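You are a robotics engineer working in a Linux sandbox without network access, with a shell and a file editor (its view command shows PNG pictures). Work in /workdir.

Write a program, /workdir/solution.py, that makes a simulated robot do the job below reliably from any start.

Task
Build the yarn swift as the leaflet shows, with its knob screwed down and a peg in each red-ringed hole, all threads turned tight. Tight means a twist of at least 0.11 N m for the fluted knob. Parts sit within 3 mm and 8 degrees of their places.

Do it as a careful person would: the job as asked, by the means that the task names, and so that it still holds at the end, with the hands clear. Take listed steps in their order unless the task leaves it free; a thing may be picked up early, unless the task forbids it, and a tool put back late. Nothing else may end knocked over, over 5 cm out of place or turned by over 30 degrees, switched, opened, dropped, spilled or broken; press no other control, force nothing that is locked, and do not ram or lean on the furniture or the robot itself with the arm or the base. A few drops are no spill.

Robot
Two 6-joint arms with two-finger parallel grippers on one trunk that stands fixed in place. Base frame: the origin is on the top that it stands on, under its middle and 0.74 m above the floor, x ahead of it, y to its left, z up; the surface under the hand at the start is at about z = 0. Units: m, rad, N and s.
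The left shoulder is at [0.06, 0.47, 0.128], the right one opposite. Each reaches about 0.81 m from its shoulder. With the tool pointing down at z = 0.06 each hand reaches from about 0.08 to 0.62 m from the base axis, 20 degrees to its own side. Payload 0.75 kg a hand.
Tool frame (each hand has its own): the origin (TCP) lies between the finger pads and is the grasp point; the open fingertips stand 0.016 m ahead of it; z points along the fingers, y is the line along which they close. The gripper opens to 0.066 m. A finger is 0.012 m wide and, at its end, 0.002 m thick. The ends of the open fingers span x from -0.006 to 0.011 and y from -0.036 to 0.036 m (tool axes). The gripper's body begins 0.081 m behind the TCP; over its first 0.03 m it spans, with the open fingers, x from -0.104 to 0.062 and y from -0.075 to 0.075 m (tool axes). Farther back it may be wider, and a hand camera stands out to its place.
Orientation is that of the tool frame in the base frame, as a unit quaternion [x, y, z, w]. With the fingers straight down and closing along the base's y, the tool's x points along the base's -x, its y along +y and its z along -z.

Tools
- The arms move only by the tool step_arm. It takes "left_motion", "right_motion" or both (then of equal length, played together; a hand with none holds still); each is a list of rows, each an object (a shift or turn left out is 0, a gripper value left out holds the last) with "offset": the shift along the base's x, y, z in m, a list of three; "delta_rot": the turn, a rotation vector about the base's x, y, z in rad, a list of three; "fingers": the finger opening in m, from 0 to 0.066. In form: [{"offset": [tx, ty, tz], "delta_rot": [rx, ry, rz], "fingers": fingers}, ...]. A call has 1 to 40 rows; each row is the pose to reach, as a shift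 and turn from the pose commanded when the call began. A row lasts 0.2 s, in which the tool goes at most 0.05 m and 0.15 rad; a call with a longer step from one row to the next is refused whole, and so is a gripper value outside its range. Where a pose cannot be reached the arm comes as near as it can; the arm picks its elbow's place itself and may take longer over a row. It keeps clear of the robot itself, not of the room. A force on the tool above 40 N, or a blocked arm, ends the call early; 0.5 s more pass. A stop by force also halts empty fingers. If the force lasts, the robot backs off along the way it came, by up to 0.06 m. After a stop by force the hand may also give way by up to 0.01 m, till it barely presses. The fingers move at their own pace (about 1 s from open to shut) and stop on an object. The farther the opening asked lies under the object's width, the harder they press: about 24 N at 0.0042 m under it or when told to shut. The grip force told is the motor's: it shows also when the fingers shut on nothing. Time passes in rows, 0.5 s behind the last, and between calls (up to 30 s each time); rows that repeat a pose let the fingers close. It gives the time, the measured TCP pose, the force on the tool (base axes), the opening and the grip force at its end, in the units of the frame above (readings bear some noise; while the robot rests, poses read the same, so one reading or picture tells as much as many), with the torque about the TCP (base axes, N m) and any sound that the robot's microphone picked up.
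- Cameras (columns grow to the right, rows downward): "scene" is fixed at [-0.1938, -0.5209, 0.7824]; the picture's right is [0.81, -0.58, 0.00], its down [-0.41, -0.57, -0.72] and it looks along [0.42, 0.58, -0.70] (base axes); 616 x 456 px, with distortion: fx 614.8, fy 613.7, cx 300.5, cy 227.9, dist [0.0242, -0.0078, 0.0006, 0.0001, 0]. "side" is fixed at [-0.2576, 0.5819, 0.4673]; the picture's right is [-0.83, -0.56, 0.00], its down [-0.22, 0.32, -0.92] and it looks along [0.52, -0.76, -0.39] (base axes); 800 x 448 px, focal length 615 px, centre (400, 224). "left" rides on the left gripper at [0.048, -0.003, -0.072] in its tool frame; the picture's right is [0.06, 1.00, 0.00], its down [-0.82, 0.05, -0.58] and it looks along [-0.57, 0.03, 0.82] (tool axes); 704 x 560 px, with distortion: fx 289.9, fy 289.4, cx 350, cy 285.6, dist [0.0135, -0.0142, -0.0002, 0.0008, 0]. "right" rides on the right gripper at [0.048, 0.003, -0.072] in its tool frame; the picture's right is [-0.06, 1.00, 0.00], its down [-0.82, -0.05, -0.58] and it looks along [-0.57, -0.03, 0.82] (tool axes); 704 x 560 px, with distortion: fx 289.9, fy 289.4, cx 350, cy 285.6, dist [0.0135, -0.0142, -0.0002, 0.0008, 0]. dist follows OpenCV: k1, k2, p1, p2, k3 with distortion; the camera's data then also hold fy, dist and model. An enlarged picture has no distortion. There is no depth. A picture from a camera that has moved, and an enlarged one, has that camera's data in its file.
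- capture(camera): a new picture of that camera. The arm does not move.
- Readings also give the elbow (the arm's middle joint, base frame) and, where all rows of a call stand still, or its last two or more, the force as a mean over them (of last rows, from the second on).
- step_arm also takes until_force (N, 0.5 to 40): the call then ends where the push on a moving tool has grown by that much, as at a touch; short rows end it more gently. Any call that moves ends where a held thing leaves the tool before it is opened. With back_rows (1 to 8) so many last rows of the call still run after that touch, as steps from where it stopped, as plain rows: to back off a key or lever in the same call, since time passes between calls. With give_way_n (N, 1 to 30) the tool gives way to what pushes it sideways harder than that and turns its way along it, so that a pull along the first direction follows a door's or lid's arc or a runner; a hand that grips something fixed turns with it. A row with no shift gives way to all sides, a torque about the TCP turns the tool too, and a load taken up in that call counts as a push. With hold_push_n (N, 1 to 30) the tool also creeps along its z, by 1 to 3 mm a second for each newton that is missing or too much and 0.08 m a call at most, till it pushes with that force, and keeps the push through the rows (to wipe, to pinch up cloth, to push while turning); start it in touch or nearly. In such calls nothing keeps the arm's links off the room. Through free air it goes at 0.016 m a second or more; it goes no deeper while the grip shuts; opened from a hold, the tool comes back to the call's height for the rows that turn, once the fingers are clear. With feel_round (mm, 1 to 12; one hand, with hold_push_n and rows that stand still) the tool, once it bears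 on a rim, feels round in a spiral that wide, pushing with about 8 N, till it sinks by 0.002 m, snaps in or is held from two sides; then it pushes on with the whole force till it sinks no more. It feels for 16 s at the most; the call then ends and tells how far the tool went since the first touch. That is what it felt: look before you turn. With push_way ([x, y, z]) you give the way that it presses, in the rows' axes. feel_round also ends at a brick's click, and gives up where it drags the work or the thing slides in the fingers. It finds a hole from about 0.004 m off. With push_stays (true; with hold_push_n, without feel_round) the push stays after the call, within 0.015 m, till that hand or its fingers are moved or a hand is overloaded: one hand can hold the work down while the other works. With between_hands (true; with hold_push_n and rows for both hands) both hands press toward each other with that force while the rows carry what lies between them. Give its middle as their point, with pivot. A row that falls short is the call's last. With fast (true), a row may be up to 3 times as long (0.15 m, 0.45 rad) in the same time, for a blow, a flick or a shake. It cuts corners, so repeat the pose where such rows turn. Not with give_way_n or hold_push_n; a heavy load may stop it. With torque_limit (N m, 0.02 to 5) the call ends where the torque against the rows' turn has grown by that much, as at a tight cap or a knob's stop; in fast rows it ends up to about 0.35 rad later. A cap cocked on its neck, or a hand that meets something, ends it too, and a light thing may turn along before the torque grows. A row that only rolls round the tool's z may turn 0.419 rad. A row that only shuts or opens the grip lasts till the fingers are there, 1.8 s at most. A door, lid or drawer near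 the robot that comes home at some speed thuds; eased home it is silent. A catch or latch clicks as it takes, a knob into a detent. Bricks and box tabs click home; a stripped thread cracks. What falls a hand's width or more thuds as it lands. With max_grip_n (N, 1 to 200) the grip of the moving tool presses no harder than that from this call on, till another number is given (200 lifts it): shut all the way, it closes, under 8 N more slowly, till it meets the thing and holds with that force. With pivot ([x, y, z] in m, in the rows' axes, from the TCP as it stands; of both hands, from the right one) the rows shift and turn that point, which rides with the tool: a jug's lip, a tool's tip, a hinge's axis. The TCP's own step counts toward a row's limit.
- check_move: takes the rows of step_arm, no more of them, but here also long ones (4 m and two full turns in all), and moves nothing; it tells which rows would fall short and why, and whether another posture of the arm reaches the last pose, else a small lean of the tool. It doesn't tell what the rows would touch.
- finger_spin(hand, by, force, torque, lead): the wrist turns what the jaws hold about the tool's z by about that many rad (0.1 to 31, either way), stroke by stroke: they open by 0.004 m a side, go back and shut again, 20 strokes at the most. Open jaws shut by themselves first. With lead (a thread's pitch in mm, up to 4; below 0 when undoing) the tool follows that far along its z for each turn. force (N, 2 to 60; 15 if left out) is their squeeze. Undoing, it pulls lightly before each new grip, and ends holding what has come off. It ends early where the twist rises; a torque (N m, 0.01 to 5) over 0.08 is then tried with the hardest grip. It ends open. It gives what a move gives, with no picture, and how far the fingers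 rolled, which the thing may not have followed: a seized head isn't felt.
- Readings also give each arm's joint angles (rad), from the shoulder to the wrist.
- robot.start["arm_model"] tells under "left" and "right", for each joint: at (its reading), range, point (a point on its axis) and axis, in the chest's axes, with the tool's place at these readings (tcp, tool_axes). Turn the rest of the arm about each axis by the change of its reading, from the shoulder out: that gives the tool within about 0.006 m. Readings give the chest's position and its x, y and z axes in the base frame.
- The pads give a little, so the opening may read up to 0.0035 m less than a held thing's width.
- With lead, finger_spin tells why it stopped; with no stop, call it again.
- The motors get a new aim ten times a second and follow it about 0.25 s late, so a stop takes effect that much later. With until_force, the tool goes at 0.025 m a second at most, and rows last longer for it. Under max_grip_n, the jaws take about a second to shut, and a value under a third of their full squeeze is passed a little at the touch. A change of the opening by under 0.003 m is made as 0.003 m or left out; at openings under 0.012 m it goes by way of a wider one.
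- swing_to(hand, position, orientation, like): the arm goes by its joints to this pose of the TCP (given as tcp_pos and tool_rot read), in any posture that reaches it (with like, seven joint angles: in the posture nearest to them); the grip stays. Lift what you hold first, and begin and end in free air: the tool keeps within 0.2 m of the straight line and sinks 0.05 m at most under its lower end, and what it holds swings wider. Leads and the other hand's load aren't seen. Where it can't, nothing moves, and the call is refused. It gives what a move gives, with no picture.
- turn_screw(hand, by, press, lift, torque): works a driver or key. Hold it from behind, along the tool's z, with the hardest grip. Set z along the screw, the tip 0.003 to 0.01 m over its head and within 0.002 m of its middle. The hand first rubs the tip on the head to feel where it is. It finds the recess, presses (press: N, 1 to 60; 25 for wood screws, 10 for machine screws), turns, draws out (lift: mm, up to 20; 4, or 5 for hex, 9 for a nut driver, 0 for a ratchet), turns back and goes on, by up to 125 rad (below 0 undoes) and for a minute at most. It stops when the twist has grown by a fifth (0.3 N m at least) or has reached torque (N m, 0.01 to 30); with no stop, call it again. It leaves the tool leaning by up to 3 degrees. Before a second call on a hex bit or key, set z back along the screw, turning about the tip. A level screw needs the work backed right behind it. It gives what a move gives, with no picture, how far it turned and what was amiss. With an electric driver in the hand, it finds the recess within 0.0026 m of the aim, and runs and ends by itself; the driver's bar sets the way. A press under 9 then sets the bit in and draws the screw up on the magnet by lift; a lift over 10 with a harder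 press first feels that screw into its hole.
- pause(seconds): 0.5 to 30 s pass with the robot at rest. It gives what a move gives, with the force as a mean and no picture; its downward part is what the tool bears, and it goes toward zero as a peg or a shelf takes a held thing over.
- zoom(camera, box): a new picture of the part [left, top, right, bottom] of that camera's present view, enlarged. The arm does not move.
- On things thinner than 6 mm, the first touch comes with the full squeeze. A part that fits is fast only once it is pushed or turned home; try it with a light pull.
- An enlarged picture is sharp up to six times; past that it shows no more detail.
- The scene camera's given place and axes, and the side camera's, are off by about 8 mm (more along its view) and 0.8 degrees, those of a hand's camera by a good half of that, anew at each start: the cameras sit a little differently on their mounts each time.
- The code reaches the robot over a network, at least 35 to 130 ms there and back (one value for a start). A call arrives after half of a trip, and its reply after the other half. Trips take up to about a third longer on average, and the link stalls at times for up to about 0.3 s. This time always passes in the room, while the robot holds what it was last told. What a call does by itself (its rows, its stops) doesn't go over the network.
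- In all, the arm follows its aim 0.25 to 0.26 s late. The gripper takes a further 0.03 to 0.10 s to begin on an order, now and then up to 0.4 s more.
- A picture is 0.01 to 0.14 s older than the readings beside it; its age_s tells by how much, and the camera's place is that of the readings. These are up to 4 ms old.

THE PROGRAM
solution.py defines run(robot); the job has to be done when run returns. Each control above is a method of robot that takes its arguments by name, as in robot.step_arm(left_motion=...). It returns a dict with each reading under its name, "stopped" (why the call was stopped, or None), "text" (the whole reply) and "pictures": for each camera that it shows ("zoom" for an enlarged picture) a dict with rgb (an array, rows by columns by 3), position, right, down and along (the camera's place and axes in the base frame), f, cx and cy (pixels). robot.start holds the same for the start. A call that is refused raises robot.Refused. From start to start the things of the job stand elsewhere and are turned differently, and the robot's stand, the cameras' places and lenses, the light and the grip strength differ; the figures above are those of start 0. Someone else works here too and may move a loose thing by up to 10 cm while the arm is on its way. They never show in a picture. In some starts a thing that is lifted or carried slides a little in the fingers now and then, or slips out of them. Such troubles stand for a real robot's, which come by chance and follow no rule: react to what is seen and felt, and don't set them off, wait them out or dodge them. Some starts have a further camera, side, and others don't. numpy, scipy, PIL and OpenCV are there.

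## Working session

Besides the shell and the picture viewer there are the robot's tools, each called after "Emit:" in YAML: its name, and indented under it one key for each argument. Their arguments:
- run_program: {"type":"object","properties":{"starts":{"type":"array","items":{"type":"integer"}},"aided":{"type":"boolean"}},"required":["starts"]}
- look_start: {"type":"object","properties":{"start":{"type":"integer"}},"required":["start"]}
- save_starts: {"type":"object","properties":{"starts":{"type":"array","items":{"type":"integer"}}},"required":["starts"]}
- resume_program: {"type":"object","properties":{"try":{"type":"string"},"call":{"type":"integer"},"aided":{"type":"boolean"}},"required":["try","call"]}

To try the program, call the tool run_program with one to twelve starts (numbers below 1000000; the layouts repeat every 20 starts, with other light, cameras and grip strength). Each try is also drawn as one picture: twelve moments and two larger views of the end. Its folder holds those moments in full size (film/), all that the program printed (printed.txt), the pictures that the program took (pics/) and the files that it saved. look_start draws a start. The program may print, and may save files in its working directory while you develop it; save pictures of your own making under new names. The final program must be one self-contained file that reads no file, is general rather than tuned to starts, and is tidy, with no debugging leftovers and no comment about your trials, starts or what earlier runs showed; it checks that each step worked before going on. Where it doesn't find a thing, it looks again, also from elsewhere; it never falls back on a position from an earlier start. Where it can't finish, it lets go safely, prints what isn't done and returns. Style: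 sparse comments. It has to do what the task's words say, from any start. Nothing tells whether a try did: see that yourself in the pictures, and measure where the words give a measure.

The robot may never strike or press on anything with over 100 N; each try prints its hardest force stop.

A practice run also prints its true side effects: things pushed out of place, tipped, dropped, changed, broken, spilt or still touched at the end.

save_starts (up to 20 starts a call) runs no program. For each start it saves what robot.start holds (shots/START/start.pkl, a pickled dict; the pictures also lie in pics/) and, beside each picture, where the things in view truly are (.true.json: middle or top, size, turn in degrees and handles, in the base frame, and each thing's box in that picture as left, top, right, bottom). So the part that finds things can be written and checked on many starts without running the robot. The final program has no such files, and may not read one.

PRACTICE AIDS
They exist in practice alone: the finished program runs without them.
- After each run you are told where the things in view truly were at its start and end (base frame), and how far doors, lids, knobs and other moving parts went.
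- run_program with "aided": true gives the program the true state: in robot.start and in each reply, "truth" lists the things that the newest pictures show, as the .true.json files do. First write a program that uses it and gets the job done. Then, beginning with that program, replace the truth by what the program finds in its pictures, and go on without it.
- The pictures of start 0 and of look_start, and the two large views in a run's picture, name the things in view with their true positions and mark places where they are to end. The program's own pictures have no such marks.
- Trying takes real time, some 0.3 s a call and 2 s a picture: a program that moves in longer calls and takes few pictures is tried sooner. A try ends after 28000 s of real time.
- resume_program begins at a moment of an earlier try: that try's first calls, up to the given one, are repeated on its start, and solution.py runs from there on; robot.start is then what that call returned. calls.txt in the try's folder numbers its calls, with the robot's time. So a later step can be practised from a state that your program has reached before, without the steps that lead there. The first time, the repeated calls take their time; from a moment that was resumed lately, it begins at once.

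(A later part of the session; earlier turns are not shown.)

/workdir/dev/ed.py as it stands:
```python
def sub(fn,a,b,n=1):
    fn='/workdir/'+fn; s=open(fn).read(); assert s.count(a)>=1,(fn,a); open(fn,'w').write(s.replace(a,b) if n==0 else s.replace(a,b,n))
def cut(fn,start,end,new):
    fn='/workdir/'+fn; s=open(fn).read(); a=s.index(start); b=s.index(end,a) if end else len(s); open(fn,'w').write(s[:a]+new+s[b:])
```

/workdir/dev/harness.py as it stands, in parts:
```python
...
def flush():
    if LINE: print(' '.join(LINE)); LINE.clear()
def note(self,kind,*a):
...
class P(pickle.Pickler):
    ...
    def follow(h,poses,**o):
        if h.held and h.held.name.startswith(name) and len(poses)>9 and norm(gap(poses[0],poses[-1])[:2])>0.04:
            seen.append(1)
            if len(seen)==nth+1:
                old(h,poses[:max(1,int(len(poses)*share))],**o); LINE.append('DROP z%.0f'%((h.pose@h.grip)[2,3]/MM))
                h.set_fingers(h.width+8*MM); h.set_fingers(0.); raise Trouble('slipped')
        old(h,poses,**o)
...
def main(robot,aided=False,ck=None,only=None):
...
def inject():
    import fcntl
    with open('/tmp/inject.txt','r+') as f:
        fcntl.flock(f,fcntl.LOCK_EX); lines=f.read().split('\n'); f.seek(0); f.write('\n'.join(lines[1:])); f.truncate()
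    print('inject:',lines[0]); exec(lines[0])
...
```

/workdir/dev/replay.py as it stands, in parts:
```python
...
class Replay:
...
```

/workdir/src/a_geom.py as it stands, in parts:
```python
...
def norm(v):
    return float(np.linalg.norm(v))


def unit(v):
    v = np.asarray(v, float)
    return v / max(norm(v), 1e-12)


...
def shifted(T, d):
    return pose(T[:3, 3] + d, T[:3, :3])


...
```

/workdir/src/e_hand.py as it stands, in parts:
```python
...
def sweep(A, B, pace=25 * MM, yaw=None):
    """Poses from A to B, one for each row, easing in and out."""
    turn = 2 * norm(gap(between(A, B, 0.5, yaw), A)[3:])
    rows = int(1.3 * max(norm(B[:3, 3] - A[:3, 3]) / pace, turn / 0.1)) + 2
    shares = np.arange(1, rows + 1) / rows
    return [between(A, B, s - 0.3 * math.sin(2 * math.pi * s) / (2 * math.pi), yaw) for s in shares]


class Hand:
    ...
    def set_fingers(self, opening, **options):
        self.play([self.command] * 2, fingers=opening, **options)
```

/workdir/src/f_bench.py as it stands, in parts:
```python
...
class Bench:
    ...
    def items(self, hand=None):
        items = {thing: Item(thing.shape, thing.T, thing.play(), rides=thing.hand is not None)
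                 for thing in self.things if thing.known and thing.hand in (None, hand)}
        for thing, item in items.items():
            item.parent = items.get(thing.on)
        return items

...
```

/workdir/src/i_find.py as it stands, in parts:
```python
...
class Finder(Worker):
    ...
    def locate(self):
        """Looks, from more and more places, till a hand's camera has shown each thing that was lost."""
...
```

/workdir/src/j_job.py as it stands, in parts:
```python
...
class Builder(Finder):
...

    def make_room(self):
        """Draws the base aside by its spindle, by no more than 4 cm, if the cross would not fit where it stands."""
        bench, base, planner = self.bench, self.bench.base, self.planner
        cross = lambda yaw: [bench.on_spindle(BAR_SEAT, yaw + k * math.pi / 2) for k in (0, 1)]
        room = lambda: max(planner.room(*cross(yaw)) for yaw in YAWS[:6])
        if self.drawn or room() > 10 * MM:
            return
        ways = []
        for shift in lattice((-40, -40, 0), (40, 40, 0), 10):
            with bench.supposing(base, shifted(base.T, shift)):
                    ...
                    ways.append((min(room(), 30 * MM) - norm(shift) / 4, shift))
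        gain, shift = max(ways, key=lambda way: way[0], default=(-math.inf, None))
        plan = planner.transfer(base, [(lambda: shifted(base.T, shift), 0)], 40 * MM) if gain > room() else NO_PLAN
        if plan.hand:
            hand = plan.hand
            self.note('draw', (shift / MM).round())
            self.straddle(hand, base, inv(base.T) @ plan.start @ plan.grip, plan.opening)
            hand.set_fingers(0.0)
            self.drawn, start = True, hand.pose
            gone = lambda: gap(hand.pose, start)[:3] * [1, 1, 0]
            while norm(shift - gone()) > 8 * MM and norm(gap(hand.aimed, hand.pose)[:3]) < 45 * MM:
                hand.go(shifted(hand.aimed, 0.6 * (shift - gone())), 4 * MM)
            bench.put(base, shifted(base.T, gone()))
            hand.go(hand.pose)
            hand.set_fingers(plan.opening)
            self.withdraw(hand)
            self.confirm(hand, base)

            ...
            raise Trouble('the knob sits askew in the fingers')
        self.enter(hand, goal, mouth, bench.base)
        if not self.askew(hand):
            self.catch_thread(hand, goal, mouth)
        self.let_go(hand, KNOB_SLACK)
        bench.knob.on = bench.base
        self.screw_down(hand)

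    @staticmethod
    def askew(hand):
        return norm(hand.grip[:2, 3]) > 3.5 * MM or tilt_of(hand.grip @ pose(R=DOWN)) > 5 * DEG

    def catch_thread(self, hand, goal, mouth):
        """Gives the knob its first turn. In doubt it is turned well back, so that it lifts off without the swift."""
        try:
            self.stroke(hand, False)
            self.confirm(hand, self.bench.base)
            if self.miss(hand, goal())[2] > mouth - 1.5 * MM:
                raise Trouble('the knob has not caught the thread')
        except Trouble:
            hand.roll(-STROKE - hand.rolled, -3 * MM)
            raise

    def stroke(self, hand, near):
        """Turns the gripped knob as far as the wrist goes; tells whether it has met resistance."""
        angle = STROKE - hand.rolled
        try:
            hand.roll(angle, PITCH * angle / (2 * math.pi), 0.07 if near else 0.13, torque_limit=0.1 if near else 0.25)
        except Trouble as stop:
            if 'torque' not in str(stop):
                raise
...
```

```bash
cd /workdir/dev; cat > tr1.py <<'E'
from util import *
import sys,pickle
from replay import Replay
import os
np.set_printoptions(precision=1,suppress=True,linewidth=200)
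R=Replay(os.path.abspath(sys.argv[1]))
for k in range(int(sys.argv[2]),int(sys.argv[3])):
    n,a,r=R.L[k]
    print(k,n,[ (key,len(v),np.array(v[-1]['offset'])*1000) if isinstance(v,list) and isinstance(v[0],dict) else key for key,v in a.items()],[ (np.array(r[s+'_tcp_pos'])*1000,round(r[s+'_gripper_width']*1000,1),np.array(r[s+'_wrist_force'])) for s in ('left','right') if s+'_motion' in a])
E
python tr1.py ../runs/066_start3076 26 38;python tr1.py ../runs/066_start3096 24 36; python tr1.py ../runs/065_start3064 30 42
```

```text
26 capture ['camera'] []
27 step_arm [('right_motion', 7, array([ 4.7, -3.6, -0. ]))] [(array([364.3, -44.7, 101.5]), 25.8, array([-0.1, -0.2,  0.8]))]
28 step_arm [('right_motion', 11, array([ -0. ,   0.1, -40.2]))] [(array([364.9, -45.5,  62. ]), 25.8, array([-0.3, -0.4,  0.4]))]
29 step_arm [('right_motion', 2, array([0., 0., 0.]))] [(array([363.9, -46.2,  60.2]), 7.5, array([-2.1, -2. ,  1.6]))]
30 step_arm [('right_motion', 8, array([-13.4,  18.1,   5.7]))] [(array([363.9, -46.1,  60.2]), 7.5, array([ -2.2, -11.7,   1.4]))]
31 step_arm [('right_motion', 8, array([-12. ,  11.9,   0.1]))] [(array([359.8, -35.1,  60.3]), 7.5, array([ 2.9, -7.9, -1.2]))]
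32 step_arm [('right_motion', 6, array([-10.6,   3.3,  -0.4]))] [(array([359.7, -35. ,  60.3]), 7.8, array([ 6.9, -4.9,  2.1]))]
33 step_arm [('right_motion', 6, array([-9.8,  4.3, -0.2]))] [(array([342.3, -23.7,  60.4]), 7.8, array([ 3.2, -1.7, -4.3]))]
34 step_arm [('right_motion', 4, array([ 24.3, -17. ,  -7.5]))] [(array([326.9, -14.1,  60.2]), 7.8, array([-4.7,  2.2,  4.2]))]
35 step_arm [('right_motion', 2, array([0., 0., 0.]))] [(array([334.5, -18.8,  59.7]), 26.2, array([-2.4,  2.2,  2.1]))]
36 step_arm [('right_motion', 8, array([-4.6, -1.4, 59. ]))] [(array([337.2, -28.9, 100.3]), 25.8, array([ 0.2,  0.8, -0.2]))]
37 capture ['camera'] []
24 step_arm [('right_motion', 7, array([ 0.1,  0.8, -0.7]))] [(array([365. , -43.5, 104.7]), 26.0, array([0.4, 0.7, 0.6]))]
25 step_arm [('right_motion', 11, array([  0.1,   0.3, -40.3]))] [(array([365.9, -43.8,  64.9]), 26.0, array([0.4, 0.1, 1.1]))]
26 step_arm [('right_motion', 4, array([ 0. ,  0. , -2.2]))] [(array([365.1, -44.7,  61.2]), 26.0, array([0.8, 1.1, 1.4]))]
27 step_arm [('right_motion', 2, array([0., 0., 0.]))] [(array([365.1, -43.9,  61.2]), 7.6, array([-0.9, -0.4,  5.2]))]
28 step_arm [('right_motion', 8, array([-13.5,  18.1,   5.8]))] [(array([365.3, -43.8,  61.2]), 7.6, array([ -1.5, -10.7,   1.1]))]
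29 step_arm [('right_motion', 8, array([-12.2,  11.9,   0.1]))] [(array([358.9, -32. ,  61.6]), 7.6, array([ 2.7, -7.1, -0.7]))]
30 step_arm [('right_motion', 6, array([-8.7,  4. , -0.2]))] [(array([358.8, -32. ,  61.6]), 7.6, array([ 5.3, -6.5,  2. ]))]
31 step_arm [('right_motion', 6, array([-7.9,  5.1,  0. ]))] [(array([342.5, -20.4,  61.2]), 7.7, array([ 2.3, -6.3, -1. ]))]
32 step_arm [('right_motion', 4, array([ 22.9, -11.6,   0.8]))] [(array([342.9, -20.2,  61.1]), 7.7, array([-3.1, -3.6, -2.9]))]
33 step_arm [('right_motion', 2, array([0., 0., 0.]))] [(array([342.8, -20.5,  61.1]), 25.7, array([ 0. , -0.4,  0.1]))]
34 step_arm [('right_motion', 8, array([-7. , -5.9, 53.3]))] [(array([339.6, -26.5, 104.6]), 25.7, array([ 0.6, -1.3, -1.4]))]
35 capture ['camera'] []
30 step_arm [('left_motion', 7, array([-0. ,  0.2,  0. ]))] [(array([320.7,  73.2, 108.2]), 26.0, array([-0.5,  0.3, -0.2]))]
31 step_arm [('left_motion', 7, array([ 0.4, -0.3,  0.7]))] [(array([321. ,  72.7, 109.5]), 26.0, array([-0.6,  0.7,  0.3]))]
32 step_arm [('left_motion', 11, array([  1. ,  -0.3, -41.3]))] [(array([320.8,  71.7,  69.1]), 26.0, array([0.5, 0.3, 1.4]))]
33 step_arm [('left_motion', 2, array([0., 0., 0.]))] [(array([321.7,  72.6,  67.9]), 7.6, array([0.1, 1.1, 2.3]))]
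34 step_arm [('left_motion', 10, array([-24. ,  -0.4,   7.5]))] [(array([314.6,  77.9,  68.4]), 7.6, array([ 8.8, -4.8, -0.4]))]
35 step_arm [('left_motion', 9, array([-20.2,  -2.8,  -0.4]))] [(array([298.3,  79.4,  68. ]), 7.6, array([ 8.6, -1.1,  0.4]))]
36 step_arm [('left_motion', 6, array([-10.4,  -3.7,  -0.1]))] [(array([289.4,  76.5,  68.1]), 7.6, array([ 9.3, -0.3,  1.6]))]
37 step_arm [('left_motion', 4, array([-5.1, -2. , -0. ]))] [(array([280.1,  72.2,  68.1]), 7.6, array([ 6.5,  0.7, -2.1]))]
38 step_arm [('left_motion', 4, array([22.7, 11. , -0.3]))] [(array([280.4,  72.3,  68. ]), 7.6, array([ 1.6, -3.3, -2.3]))]
39 step_arm [('left_motion', 2, array([0., 0., 0.]))] [(array([281. ,  72.8,  68.1]), 25.5, array([-0.5, -0.5, -0.3]))]
40 step_arm [('left_motion', 8, array([-1.1, -2.8, 50.8]))] [(array([279.9,  73. , 111.3]), 25.5, array([-0.3, -0.1, -1.8]))]
41 capture ['camera'] []
```

```bash
cd /workdir/dev; python - <<'E'
from ed import *
cut('src/j_job.py',"            self.drawn, start = True, hand.pose\n","            hand.set_fingers(plan.opening)\n","""            self.drawn = True
            bench.put(base, shifted(base.T, self.drag(hand, shift)))
""")
sub('src/j_job.py',"""    def make_room(self):
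""","""    def drag(self, hand, shift):
        \"\"\"Drags what the hand grips about this far, and tells how far. It goes in jerks; any excess is taken back.\"\"\"
        start, gone = hand.pose, np.zeros(3)
        hand.go(shifted(hand.aimed, EZ * LIFT))
        for _ in range(30):
            there = norm(shift - gone) < 8 * MM and norm(gone) < norm(shift) + 4 * MM
            if there or norm(gap(hand.aimed, hand.pose)[:3]) > 45 * MM:
                break
            aim = shifted(hand.aimed, unit(shift - gone) * np.clip(0.5 * norm(shift - gone), 4 * MM, 10 * MM))
            hand.follow(sweep(hand.aimed, aim, 4 * MM) + [aim] * 3)
            gone = gap(hand.pose, start)[:3] * [1, 1, 0]
            self.note('gone', (gap(hand.pose, start)[:3] / MM).round().astype(int))
        hand.go(shifted(start, gone))
        return gone

    def make_room(self):
""")
sub('src/j_job.py',"YAWS = ","LIFT = 0 * MM\nYAWS = ")
E
cd ..; cat > solution.py <<'E'
import sys; sys.path[:0]=['/workdir/src','/workdir/dev']
from harness import *
def only(B):
    B.locate(); a=B.bench.base.T[:3,3].copy(); B.make_room(); flush(); print('moved',(B.bench.base.T[:3,3]-a)/MM,norm(B.bench.base.T[:3,3]-a)/MM)
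def run(robot): inject(); main(robot,only=only)
E
python - <<'E'
open('/tmp/inject.txt','w').write('\n'.join(['J.LIFT=0.0']*4+['J.LIFT=0.008']*4+['J.LIFT=0.015']*4)+'\n')
E
```

```text
(no output)
```

Emit:
run_program:
  starts: [3076,3064,3096,3084,3116,3104,3136,3124,3156,3144,3176,3164]

```text
start 3076: the program ran to its end; ended at 129 s after 57 calls; force stops 0; side effects: none; picture: runs/067_start3076/film.png
truly, at the start (base frame, m): swift base middle [0.361, -0.042, 0.044], turned -74.0 degrees; thick bearing washer middle [0.284, 0.082, 0.013], turned -122.0 degrees; brown swift arm middle [0.133, -0.104, 0.016], turned -73.0 degrees; pale swift arm middle [0.4, 0.269, 0.017], turned 91.0 degrees; skein peg middle [0.344, -0.177, 0.063], turned -89.0 degrees; skein peg middle [0.336, 0.282, 0.063], turned -89.0 degrees; skein peg middle [0.254, -0.179, 0.063], turned -89.0 degrees; skein peg middle [0.246, 0.281, 0.063], turned -89.0 degrees; fluted knob middle [0.421, -0.168, 0.02], turned -57.0 degrees; green felt board middle [0.305, 0.052, 0.013], turned -89.0 degrees; swift leaflet middle [0.58, 0.05, 0.133], turned -90.0 degrees
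truly, at the end (base frame, m): swift base middle [0.347, -0.027, 0.044], turned -65.0 degrees; thick bearing washer middle [0.284, 0.082, 0.013], turned -122.0 degrees; brown swift arm middle [0.133, -0.104, 0.016], turned -73.0 degrees; pale swift arm middle [0.399, 0.27, 0.017], turned 91.0 degrees; skein peg middle [0.344, -0.177, 0.063], turned -89.0 degrees; skein peg middle [0.336, 0.283, 0.063], turned -89.0 degrees; skein peg middle [0.254, -0.179, 0.063], turned -89.0 degrees; skein peg middle [0.246, 0.281, 0.063], turned -89.0 degrees; fluted knob middle [0.421, -0.168, 0.02], turned -57.0 degrees; green felt board middle [0.305, 0.052, 0.013], turned -89.0 degrees; swift leaflet middle [0.58, 0.05, 0.133], turned -90.0 degrees
inject: J.LIFT=0.0
draw [-20.  20.   0.] gone [0 0 0] gone [0 0 0] gone [-1  5  0] gone [-12  15   0] gone [-12  16   0] gone [-12  16   0] gone [-12  16   0] gone [-13  16   0] gone [-13  16   0] gone [-33  29   0] gone [-33  29   0] gone [-32  28   0] gone [-32  28   0] gone [-32  28   0] gone [-32  28   0] gone [-32  28   0] gone [-32  27   0] gone [-15  14   0] gone [-15  14   0] gone [-15  14   0] gone [-14  14   0] gone [-14  14   0] gone [-14  15   0]
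moved [-14.2  13.9   0. ] 19.92860633351029
left: 9 calls 58

start 3064: the program ran to its end; ended at 217 s after 84 calls; force stops 0; side effects: none; picture: runs/067_start3064/film.png
truly, at the start (base frame, m): swift base middle [0.325, 0.074, 0.044], turned -88.0 degrees; thick bearing washer middle [0.254, 0.188, 0.013], turned 165.0 degrees; brown swift arm middle [0.236, -0.251, 0.008], turned 175.0 degrees; pale swift arm middle [0.242, -0.056, 0.017], turned -3.0 degrees; skein peg middle [0.292, -0.171, 0.063], turned -90.0 degrees; skein peg middle [0.291, 0.289, 0.063], turned -90.0 degrees; skein peg middle [0.202, -0.171, 0.063], turned -90.0 degrees; skein peg middle [0.201, 0.289, 0.063], turned -90.0 degrees; fluted knob middle [0.244, -0.132, 0.02], turned 98.0 degrees; green felt board middle [0.257, 0.059, 0.013], turned -90.0 degrees; swift leaflet middle [0.53, 0.05, 0.133], turned -90.0 degrees
truly, at the end (base frame, m): swift base middle [0.291, 0.075, 0.044], turned -84.0 degrees; thick bearing washer middle [0.254, 0.188, 0.013], turned 165.0 degrees; brown swift arm middle [0.236, -0.251, 0.008], turned 175.0 degrees; pale swift arm middle [0.242, -0.056, 0.017], turned -3.0 degrees; skein peg middle [0.292, -0.171, 0.063], turned -90.0 degrees; skein peg middle [0.291, 0.289, 0.063], turned -90.0 degrees; skein peg middle [0.202, -0.171, 0.063], turned -90.0 degrees; skein peg middle [0.201, 0.289, 0.063], turned -90.0 degrees; fluted knob middle [0.244, -0.132, 0.02], turned 98.0 degrees; green felt board middle [0.256, 0.059, 0.013], turned -90.0 degrees; swift leaflet middle [0.53, 0.05, 0.133], turned -90.0 degrees
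inject: J.LIFT=0.0
{bro F0.36 [258, -260, 0]} {kno F0.50 [91, -250, 0]} {bro F0.60 [245, -248, 11]} {bro r0.86 [240, -248, 0]} draw [-40.   0.   0.] gone [-1  1  0] gone [-6  5  0] gone [-13   7   0] gone [-20   6   0] gone [-33   1   0]
moved [-33.4   0.6   0. ] 33.402626885860904
left: 9 calls 85

start 3096: the program ran to its end; ended at 74 s after 36 calls; force stops 0; side effects: none; picture: runs/067_start3096/film.png
truly, at the start (base frame, m): swift base middle [0.361, -0.042, 0.044], turned -74.0 degrees; thick bearing washer middle [0.285, 0.082, 0.013], turned -122.0 degrees; brown swift arm middle [0.133, -0.104, 0.016], turned -73.0 degrees; pale swift arm middle [0.4, 0.269, 0.017], turned 91.0 degrees; skein peg middle [0.344, -0.178, 0.063], turned -89.0 degrees; skein peg middle [0.336, 0.282, 0.063], turned -89.0 degrees; skein peg middle [0.254, -0.179, 0.063], turned -89.0 degrees; skein peg middle [0.246, 0.281, 0.063], turned -89.0 degrees; fluted knob middle [0.421, -0.168, 0.02], turned -57.0 degrees; green felt board middle [0.305, 0.052, 0.013], turned -89.0 degrees; swift leaflet middle [0.58, 0.05, 0.133], turned -90.0 degrees
truly, at the end (base frame, m): swift base middle [0.341, -0.023, 0.044], turned -70.0 degrees; thick bearing washer middle [0.285, 0.082, 0.013], turned -122.0 degrees; brown swift arm middle [0.133, -0.104, 0.016], turned -73.0 degrees; pale swift arm middle [0.4, 0.269, 0.017], turned 91.0 degrees; skein peg middle [0.344, -0.178, 0.063], turned -89.0 degrees; skein peg middle [0.336, 0.282, 0.063], turned -89.0 degrees; skein peg middle [0.254, -0.179, 0.063], turned -89.0 degrees; skein peg middle [0.246, 0.281, 0.063], turned -89.0 degrees; fluted knob middle [0.421, -0.168, 0.02], turned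 -57.0 degrees; green felt board middle [0.305, 0.052, 0.013], turned -89.0 degrees; swift leaflet middle [0.58, 0.05, 0.133], turned -90.0 degrees
inject: J.LIFT=0.008
draw [-20.  20.   0.] gone [-5 -1  0] gone [-10   9   0] gone [-12  12   0] gone [-20  19   0]
moved [-19.9  19.    0. ] 27.478587817836587
left: 9 calls 37

start 3084: the program ran to its end; ended at 94 s after 42 calls; force stops 0; side effects: none; picture: runs/067_start3084/film.png
truly, at the start (base frame, m): swift base middle [0.325, 0.074, 0.044], turned -88.0 degrees; thick bearing washer middle [0.254, 0.188, 0.013], turned 165.0 degrees; brown swift arm middle [0.236, -0.251, 0.008], turned 175.0 degrees; pale swift arm middle [0.242, -0.056, 0.017], turned -3.0 degrees; skein peg middle [0.292, -0.171, 0.063], turned -90.0 degrees; skein peg middle [0.291, 0.289, 0.063], turned -90.0 degrees; skein peg middle [0.202, -0.171, 0.063], turned -90.0 degrees; skein peg middle [0.201, 0.289, 0.063], turned -90.0 degrees; fluted knob middle [0.244, -0.132, 0.02], turned 98.0 degrees; green felt board middle [0.257, 0.059, 0.013], turned -90.0 degrees; swift leaflet middle [0.53, 0.05, 0.133], turned -90.0 degrees
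truly, at the end (base frame, m): swift base middle [0.287, 0.074, 0.044], turned -86.0 degrees; thick bearing washer middle [0.254, 0.188, 0.013], turned 165.0 degrees; brown swift arm middle [0.236, -0.251, 0.008], turned 175.0 degrees; pale swift arm middle [0.242, -0.056, 0.017], turned -3.0 degrees; skein peg middle [0.292, -0.171, 0.063], turned -90.0 degrees; skein peg middle [0.291, 0.289, 0.063], turned -90.0 degrees; skein peg middle [0.202, -0.171, 0.063], turned -90.0 degrees; skein peg middle [0.201, 0.289, 0.063], turned -90.0 degrees; fluted knob middle [0.244, -0.132, 0.02], turned 98.0 degrees; green felt board middle [0.257, 0.059, 0.013], turned -90.0 degrees; swift leaflet middle [0.53, 0.05, 0.133], turned -90.0 degrees
inject: J.LIFT=0.008
{bro F0.47 [235, -248, 0]} {kno F0.39 [393, -64, 21]} {bro F0.54 [235, -247, 0]} {kno F0.32 [68, 73, 0]} {kno F0.53 [225, -257, 11]} {kno r0.62 [247, -128, 9]} draw [-40.   0.   0.] gone [-4  3  0] gone [-10   6   1] gone [-17   6   1] gone [-28   3   1] gone [-32   3   1] gone [-38   0   1]
moved [-37.8  -0.3  -0. ] 37.849932297859986
left: 9 calls 43

start 3116: the program ran to its end; ended at 68 s after 31 calls; force stops 0; side effects: none; picture: runs/067_start3116/film.png
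truly, at the start (base frame, m): swift base middle [0.361, -0.042, 0.044], turned -74.0 degrees; thick bearing washer middle [0.285, 0.082, 0.013], turned -122.0 degrees; brown swift arm middle [0.133, -0.104, 0.016], turned -73.0 degrees; pale swift arm middle [0.4, 0.269, 0.017], turned 91.0 degrees; skein peg middle [0.344, -0.178, 0.063], turned -89.0 degrees; skein peg middle [0.336, 0.282, 0.063], turned -89.0 degrees; skein peg middle [0.254, -0.179, 0.063], turned -89.0 degrees; skein peg middle [0.246, 0.281, 0.063], turned -89.0 degrees; fluted knob middle [0.421, -0.168, 0.02], turned -57.0 degrees; green felt board middle [0.305, 0.052, 0.013], turned -89.0 degrees; swift leaflet middle [0.58, 0.05, 0.133], turned -90.0 degrees
truly, at the end (base frame, m): swift base middle [0.347, -0.025, 0.044], turned -67.0 degrees; thick bearing washer middle [0.284, 0.082, 0.013], turned -122.0 degrees; brown swift arm middle [0.133, -0.104, 0.016], turned -73.0 degrees; pale swift arm middle [0.4, 0.269, 0.017], turned 91.0 degrees; skein peg middle [0.344, -0.177, 0.063], turned -89.0 degrees; skein peg middle [0.336, 0.283, 0.063], turned -89.0 degrees; skein peg middle [0.254, -0.179, 0.063], turned -89.0 degrees; skein peg middle [0.246, 0.281, 0.063], turned -89.0 degrees; fluted knob middle [0.421, -0.168, 0.02], turned -57.0 degrees; green felt board middle [0.305, 0.052, 0.013], turned -89.0 degrees; swift leaflet middle [0.58, 0.05, 0.133], turned -90.0 degrees
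inject: J.LIFT=0.0
draw [-20.  20.   0.] gone [0 0 0] gone [0 0 0] gone [-3  9  0] gone [-15  18   0]
moved [-14.8  17.2   0. ] 22.658583239110786
left: 9 calls 32

start 3104: the program ran to its end; ended at 84 s after 37 calls; force stops 0; side effects: none; picture: runs/067_start3104/film.png
truly, at the start (base frame, m): swift base middle [0.325, 0.074, 0.044], turned -88.0 degrees; thick bearing washer middle [0.255, 0.188, 0.013], turned 165.0 degrees; brown swift arm middle [0.236, -0.251, 0.008], turned 175.0 degrees; pale swift arm middle [0.242, -0.056, 0.017], turned -3.0 degrees; skein peg middle [0.292, -0.171, 0.063], turned -90.0 degrees; skein peg middle [0.291, 0.289, 0.063], turned -90.0 degrees; skein peg middle [0.202, -0.172, 0.063], turned -90.0 degrees; skein peg middle [0.201, 0.288, 0.063], turned -90.0 degrees; fluted knob middle [0.244, -0.132, 0.02], turned 98.0 degrees; swift leaflet middle [0.53, 0.05, 0.133], turned -90.0 degrees; green felt board middle [0.257, 0.059, 0.013], turned -90.0 degrees
truly, at the end (base frame, m): swift base middle [0.29, 0.075, 0.044], turned -87.0 degrees; thick bearing washer middle [0.254, 0.188, 0.013], turned 165.0 degrees; brown swift arm middle [0.236, -0.251, 0.008], turned 175.0 degrees; pale swift arm middle [0.242, -0.056, 0.017], turned -3.0 degrees; skein peg middle [0.292, -0.171, 0.063], turned -90.0 degrees; skein peg middle [0.291, 0.289, 0.063], turned -90.0 degrees; skein peg middle [0.202, -0.172, 0.063], turned -90.0 degrees; skein peg middle [0.201, 0.288, 0.063], turned -90.0 degrees; fluted knob middle [0.244, -0.132, 0.02], turned 98.0 degrees; green felt board middle [0.257, 0.059, 0.013], turned -90.0 degrees; swift leaflet middle [0.53, 0.05, 0.133], turned -90.0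 degrees
inject: J.LIFT=0.008
{was F0.33 [250, -244, 14]} draw [-40.   0.   0.] gone [-6  4  1] gone [-12   6   1] gone [-21   4   1] gone [-29   2   1] gone [-34   1   1]
moved [-34.5  -0.    0. ] 34.4665203045488
left: 9 calls 38

start 3136: the program ran to its end; ended at 69 s after 32 calls; force stops 0; side effects: none; picture: runs/067_start3136/film.png
truly, at the start (base frame, m): swift base middle [0.361, -0.042, 0.044], turned -74.0 degrees; thick bearing washer middle [0.284, 0.082, 0.013], turned -122.0 degrees; brown swift arm middle [0.133, -0.104, 0.016], turned -73.0 degrees; pale swift arm middle [0.4, 0.269, 0.017], turned 91.0 degrees; skein peg middle [0.344, -0.177, 0.063], turned -89.0 degrees; skein peg middle [0.336, 0.282, 0.063], turned -89.0 degrees; skein peg middle [0.254, -0.179, 0.063], turned -89.0 degrees; skein peg middle [0.246, 0.281, 0.063], turned -89.0 degrees; fluted knob middle [0.421, -0.168, 0.02], turned -57.0 degrees; green felt board middle [0.305, 0.052, 0.013], turned -89.0 degrees; swift leaflet middle [0.58, 0.05, 0.133], turned -90.0 degrees
truly, at the end (base frame, m): swift base middle [0.349, -0.026, 0.044], turned -67.0 degrees; thick bearing washer middle [0.284, 0.082, 0.013], turned -122.0 degrees; brown swift arm middle [0.133, -0.104, 0.016], turned -73.0 degrees; pale swift arm middle [0.399, 0.27, 0.017], turned 91.0 degrees; skein peg middle [0.344, -0.177, 0.063], turned -89.0 degrees; skein peg middle [0.336, 0.283, 0.063], turned -89.0 degrees; skein peg middle [0.254, -0.179, 0.063], turned -89.0 degrees; skein peg middle [0.246, 0.281, 0.063], turned -89.0 degrees; fluted knob middle [0.421, -0.168, 0.02], turned -57.0 degrees; green felt board middle [0.305, 0.052, 0.013], turned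 -89.0 degrees; swift leaflet middle [0.58, 0.05, 0.133], turned -90.0 degrees
inject: J.LIFT=0.0
{kno F0.41 [387, 420, 21]} draw [-20.  20.   0.] gone [0 0 0] gone [0 1 0] gone [-2  7  0] gone [-13  17   0]
moved [-12.4  16.3   0. ] 20.52179999921385
left: 9 calls 33

start 3124: the program ran to its end; ended at 87 s after 36 calls; force stops 0; side effects: none; picture: runs/067_start3124/film.png
truly, at the start (base frame, m): swift base middle [0.325, 0.074, 0.044], turned -88.0 degrees; thick bearing washer middle [0.254, 0.188, 0.013], turned 165.0 degrees; brown swift arm middle [0.236, -0.251, 0.008], turned 175.0 degrees; pale swift arm middle [0.242, -0.056, 0.017], turned -3.0 degrees; skein peg middle [0.292, -0.171, 0.063], turned -90.0 degrees; skein peg middle [0.291, 0.289, 0.063], turned -90.0 degrees; skein peg middle [0.202, -0.171, 0.063], turned -90.0 degrees; skein peg middle [0.201, 0.289, 0.063], turned -90.0 degrees; fluted knob middle [0.244, -0.132, 0.02], turned 98.0 degrees; swift leaflet middle [0.53, 0.05, 0.133], turned -90.0 degrees; green felt board middle [0.257, 0.059, 0.013], turned -90.0 degrees
truly, at the end (base frame, m): swift base middle [0.289, 0.075, 0.044], turned -90.0 degrees; thick bearing washer middle [0.254, 0.188, 0.013], turned 165.0 degrees; brown swift arm middle [0.236, -0.251, 0.008], turned 175.0 degrees; pale swift arm middle [0.242, -0.056, 0.017], turned -3.0 degrees; skein peg middle [0.292, -0.171, 0.063], turned -90.0 degrees; skein peg middle [0.291, 0.289, 0.063], turned -90.0 degrees; skein peg middle [0.202, -0.171, 0.063], turned -90.0 degrees; skein peg middle [0.201, 0.289, 0.063], turned -90.0 degrees; fluted knob middle [0.244, -0.132, 0.02], turned 98.0 degrees; green felt board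 middle [0.257, 0.059, 0.013], turned -90.0 degrees; swift leaflet middle [0.53, 0.05, 0.133], turned -90.0 degrees
inject: J.LIFT=0.015
{bas F0.36 [516, -294, 0]} {bro F0.48 [224, -256, 1]} {pal F0.50 [234, -64, 9]} {was F0.57 [250, 181, 9]} draw [-40.   0.   0.] gone [-10   5   1] gone [-17   5   1] gone [-26   3   1] gone [-36   1   1]
moved [-35.9  -0.    0. ] 35.87084272357324
left: 9 calls 37

start 3156: the program ran to its end; ended at 87 s after 37 calls; force stops 0; side effects: none; picture: runs/067_start3156/film.png
truly, at the start (base frame, m): swift base middle [0.361, -0.042, 0.044], turned -74.0 degrees; thick bearing washer middle [0.284, 0.082, 0.013], turned -122.0 degrees; brown swift arm middle [0.133, -0.104, 0.016], turned -73.0 degrees; pale swift arm middle [0.4, 0.269, 0.017], turned 91.0 degrees; skein peg middle [0.344, -0.177, 0.063], turned -89.0 degrees; skein peg middle [0.336, 0.282, 0.063], turned -89.0 degrees; skein peg middle [0.254, -0.179, 0.063], turned -89.0 degrees; skein peg middle [0.246, 0.281, 0.063], turned -89.0 degrees; fluted knob middle [0.421, -0.168, 0.02], turned -57.0 degrees; green felt board middle [0.305, 0.052, 0.013], turned -89.0 degrees; swift leaflet middle [0.58, 0.05, 0.133], turned -90.0 degrees; forked rest middle [0.515, -0.484, -0.134], turned -90.0 degrees; wing nut middle [0.444, -0.481, -0.147], turned -90.0 degrees; wing nut middle [0.386, -0.481, -0.147], turned -90.0 degrees; blue felt board middle [0.4, -0.216, -0.151], turned -90.0 degrees; wing nut middle [0.328, -0.481, -0.147], turned -90.0 degrees
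truly, at the end (base frame, m): swift base middle [0.344, -0.028, 0.044], turned -74.0 degrees; thick bearing washer middle [0.284, 0.082, 0.013], turned -122.0 degrees; brown swift arm middle [0.133, -0.104, 0.016], turned -73.0 degrees; pale swift arm middle [0.4, 0.269, 0.017], turned 91.0 degrees; skein peg middle [0.344, -0.177, 0.063], turned -89.0 degrees; skein peg middle [0.336, 0.282, 0.063], turned -89.0 degrees; skein peg middle [0.254, -0.179, 0.063], turned -89.0 degrees; skein peg middle [0.246, 0.281, 0.063], turned -89.0 degrees; fluted knob middle [0.421, -0.168, 0.02], turned -57.0 degrees; green felt board middle [0.305, 0.052, 0.013], turned -89.0 degrees; swift leaflet middle [0.58, 0.05, 0.133], turned -90.0 degrees; blue felt board middle [0.4, -0.216, -0.151], turned -90.0 degrees; green packing board middle [0.4, 0.05, -0.281], turned -90.0 degrees
inject: J.LIFT=0.015
draw [-20.  20.   0.] gone [-12   3   3] gone [-14  11   2] gone [-17  15   2]
moved [-17.   14.1   0. ] 22.11541947853372
left: 9 calls 38

start 3144: the program ran to its end; ended at 82 s after 38 calls; force stops 0; side effects: none; picture: runs/067_start3144/film.png
truly, at the start (base frame, m): swift base middle [0.325, 0.074, 0.044], turned -88.0 degrees; thick bearing washer middle [0.254, 0.188, 0.013], turned 165.0 degrees; brown swift arm middle [0.236, -0.251, 0.008], turned 175.0 degrees; pale swift arm middle [0.242, -0.056, 0.017], turned -3.0 degrees; skein peg middle [0.292, -0.171, 0.063], turned -90.0 degrees; skein peg middle [0.291, 0.289, 0.063], turned -90.0 degrees; skein peg middle [0.202, -0.171, 0.063], turned -90.0 degrees; skein peg middle [0.201, 0.289, 0.063], turned -90.0 degrees; fluted knob middle [0.244, -0.132, 0.02], turned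 98.0 degrees; swift leaflet middle [0.53, 0.05, 0.133], turned -90.0 degrees; green felt board middle [0.257, 0.059, 0.013], turned -90.0 degrees
truly, at the end (base frame, m): swift base middle [0.29, 0.075, 0.044], turned -85.0 degrees; thick bearing washer middle [0.254, 0.188, 0.013], turned 165.0 degrees; brown swift arm middle [0.236, -0.251, 0.008], turned 175.0 degrees; pale swift arm middle [0.242, -0.056, 0.017], turned -3.0 degrees; skein peg middle [0.292, -0.171, 0.063], turned -90.0 degrees; skein peg middle [0.291, 0.289, 0.063], turned -90.0 degrees; skein peg middle [0.202, -0.171, 0.063], turned -90.0 degrees; skein peg middle [0.201, 0.289, 0.063], turned -90.0 degrees; fluted knob middle [0.244, -0.132, 0.02], turned 98.0 degrees; green felt board middle [0.257, 0.059, 0.013], turned -90.0 degrees; swift leaflet middle [0.53, 0.05, 0.133], turned -90.0 degrees
inject: J.LIFT=0.008
{bro F0.54 [235, -240, -1]} {kno F0.41 [193, 280, 9]} draw [-40.   0.   0.] gone [-5  3  0] gone [-10   5   1] gone [-18   6   1] gone [-28   3   1] gone [-35   1   1]
moved [-34.9   0.5   0. ] 34.92913296024556
left: 9 calls 39

start 3176: the program ran to its end; ended at 72 s after 33 calls; force stops 0; side effects: none; picture: runs/067_start3176/film.png
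truly, at the start (base frame, m): swift base middle [0.361, -0.042, 0.044], turned -74.0 degrees; thick bearing washer middle [0.285, 0.082, 0.013], turned -122.0 degrees; brown swift arm middle [0.133, -0.104, 0.016], turned -73.0 degrees; pale swift arm middle [0.4, 0.269, 0.017], turned 91.0 degrees; skein peg middle [0.344, -0.178, 0.063], turned -89.0 degrees; skein peg middle [0.336, 0.282, 0.063], turned -89.0 degrees; skein peg middle [0.254, -0.179, 0.063], turned -89.0 degrees; skein peg middle [0.246, 0.281, 0.063], turned -89.0 degrees; fluted knob middle [0.421, -0.168, 0.02], turned -57.0 degrees; green felt board middle [0.305, 0.052, 0.013], turned -89.0 degrees; swift leaflet middle [0.58, 0.05, 0.133], turned -90.0 degrees
truly, at the end (base frame, m): swift base middle [0.345, -0.027, 0.044], turned -73.0 degrees; thick bearing washer middle [0.285, 0.082, 0.013], turned -122.0 degrees; brown swift arm middle [0.133, -0.104, 0.016], turned -73.0 degrees; pale swift arm middle [0.4, 0.269, 0.017], turned 91.0 degrees; skein peg middle [0.344, -0.178, 0.063], turned -89.0 degrees; skein peg middle [0.336, 0.282, 0.063], turned -89.0 degrees; skein peg middle [0.254, -0.179, 0.063], turned -89.0 degrees; skein peg middle [0.246, 0.281, 0.063], turned -89.0 degrees; fluted knob middle [0.421, -0.168, 0.02], turned -57.0 degrees; green felt board middle [0.305, 0.052, 0.013], turned -89.0 degrees; swift leaflet middle [0.58, 0.05, 0.133], turned -90.0 degrees
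inject: J.LIFT=0.015
{kno F0.39 [399, 101, 18]} {kno F0.54 [265, -139, 9]} draw [-20.  20.   0.] gone [-10   3   3] gone [-15  12   2] gone [-17  15   2]
moved [-16.8  15.3   0. ] 22.73504114676987
left: 9 calls 34

start 3164: the program ran to its end; ended at 108 s after 46 calls; force stops 0; side effects: none; picture: runs/067_start3164/film.png
truly, at the start (base frame, m): swift base middle [0.325, 0.074, 0.044], turned -88.0 degrees; thick bearing washer middle [0.254, 0.188, 0.013], turned 165.0 degrees; brown swift arm middle [0.236, -0.251, 0.008], turned 175.0 degrees; pale swift arm middle [0.242, -0.056, 0.017], turned -3.0 degrees; skein peg middle [0.292, -0.171, 0.063], turned -90.0 degrees; skein peg middle [0.291, 0.289, 0.063], turned -90.0 degrees; skein peg middle [0.202, -0.171, 0.063], turned -90.0 degrees; skein peg middle [0.201, 0.289, 0.063], turned -90.0 degrees; fluted knob middle [0.244, -0.132, 0.02], turned 98.0 degrees; swift leaflet middle [0.53, 0.05, 0.133], turned -90.0 degrees; green felt board middle [0.257, 0.059, 0.013], turned -90.0 degrees
truly, at the end (base frame, m): swift base middle [0.291, 0.076, 0.044], turned -90.0 degrees; thick bearing washer middle [0.254, 0.188, 0.013], turned 165.0 degrees; brown swift arm middle [0.236, -0.251, 0.008], turned 175.0 degrees; pale swift arm middle [0.242, -0.056, 0.017], turned -3.0 degrees; skein peg middle [0.292, -0.171, 0.063], turned -90.0 degrees; skein peg middle [0.291, 0.289, 0.063], turned -90.0 degrees; skein peg middle [0.202, -0.171, 0.063], turned -90.0 degrees; skein peg middle [0.201, 0.289, 0.063], turned -90.0 degrees; fluted knob middle [0.244, -0.132, 0.02], turned 98.0 degrees; green felt board middle [0.257, 0.059, 0.013], turned -90.0 degrees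; swift leaflet middle [0.53, 0.05, 0.133], turned -90.0 degrees
inject: J.LIFT=0.015
{kno F0.52 [67, -242, 15]} {kno r0.34 [376, -259, 16]} {kno r0.64 [249, -127, 9]} draw [-40.   0.   0.] gone [-8  4  1] gone [-15   4   1] gone [-26   3   1] gone [-34   1   1]
moved [-34.1   0.4   0. ] 34.10659285895576
left: 9 calls 47
```

```bash
cd /workdir/dev; python - <<'E'
from ed import *
sub('src/j_job.py',"LIFT = 0 * MM\n","")
cut('src/j_job.py',"    def drag(self, hand, shift):","    def make_room(self):",'''    @staticmethod
    def drag(hand, shift):
        """Drags what the hand grips about this far, and tells how far. It bears some weight, or it would jerk."""
        start, gone = hand.pose, np.zeros(3)
        hand.go(shifted(hand.aimed, EZ * 15 * MM))
        for _ in range(30):
            if norm(shift - gone) < 5 * MM or norm(gap(hand.aimed, hand.pose)[:3]) > 45 * MM:
                break
            aim = shifted(hand.aimed, unit(shift - gone) * min(0.6 * norm(shift - gone), 10 * MM))
            hand.follow(sweep(hand.aimed, aim, 4 * MM) + [aim] * 3)
            gone = gap(hand.pose, start)[:3] * [1, 1, 0]
        hand.go(shifted(start, gone))
        return gone

''')
E
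cd ..; sed -n 40,90p src/j_job.py; cp dev/stub.py solution.py
```

```text
    @staticmethod
    def drag(hand, shift):
        """Drags what the hand grips about this far, and tells how far. It bears some weight, or it would jerk."""
        start, gone = hand.pose, np.zeros(3)
        hand.go(shifted(hand.aimed, EZ * 15 * MM))
        for _ in range(30):
            if norm(shift - gone) < 5 * MM or norm(gap(hand.aimed, hand.pose)[:3]) > 45 * MM:
                break
            aim = shifted(hand.aimed, unit(shift - gone) * min(0.6 * norm(shift - gone), 10 * MM))
            hand.follow(sweep(hand.aimed, aim, 4 * MM) + [aim] * 3)
            gone = gap(hand.pose, start)[:3] * [1, 1, 0]
        hand.go(shifted(start, gone))
        return gone

    def make_room(self):
        """Draws the base aside by its spindle, by no more than 4 cm, if the cross would not fit where it stands."""
        bench, base, planner = self.bench, self.bench.base, self.planner
        cross = lambda yaw: [bench.on_spindle(BAR_SEAT, yaw + k * math.pi / 2) for k in (0, 1)]
        room = lambda: max(planner.room(*cross(yaw)) for yaw in YAWS[:6])
        if self.drawn or room() > 10 * MM:
            return
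        ways = []
        for shift in lattice((-40, -40, 0), (40, 40, 0), 10):
            with bench.supposing(base, shifted(base.T, shift)):
                rim = apply(base.T, HULLS[BASE] + EZ * 6 * MM)
                on_felt = np.all(np.abs(apply(inv(bench.board.T), rim)[:, :2]) < BOARD_REACH + 10 * MM)
                if norm(shift) < 41 * MM and on_felt and clearance(rim, bench.obstacles(base)) > 6 * MM:
                    ways.append((min(room(), 30 * MM) - norm(shift) / 4, shift))
        gain, shift = max(ways, key=lambda way: way[0], default=(-math.inf, None))
        plan = planner.transfer(base, [(lambda: shifted(base.T, shift), 0)], 40 * MM) if gain > room() else NO_PLAN
        if plan.hand:
            hand = plan.hand
            self.note('draw', (shift / MM).round())
            self.straddle(hand, base, inv(base.T) @ plan.start @ plan.grip, plan.opening)
            hand.set_fingers(0.0)
            self.drawn = True
            bench.put(base, shifted(base.T, self.drag(hand, shift)))
            hand.set_fingers(plan.opening)
            self.withdraw(hand)
            self.confirm(hand, base)

    def fetch(self, thing, goals, mouth, upright=False):
        """Brings the part to a little over its mate, if need be by way of a handier spot."""
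        planner, height = self.planner, mouth + 12 * MM
        if not thing.hand and self.bench.mounted and thing.T[2, 3] < 40 * MM:
            self.turn_till(lambda: 30 * MM / max(planner.headroom(thing, self.bench.mounted), MM), 2.0)
        if thing.is_bar and thing.lying:
            self.turn_over(thing)
        if not thing.hand:
            transfer = lambda: planner.transfer(thing, goals, height + 5 * MM, upright)
```

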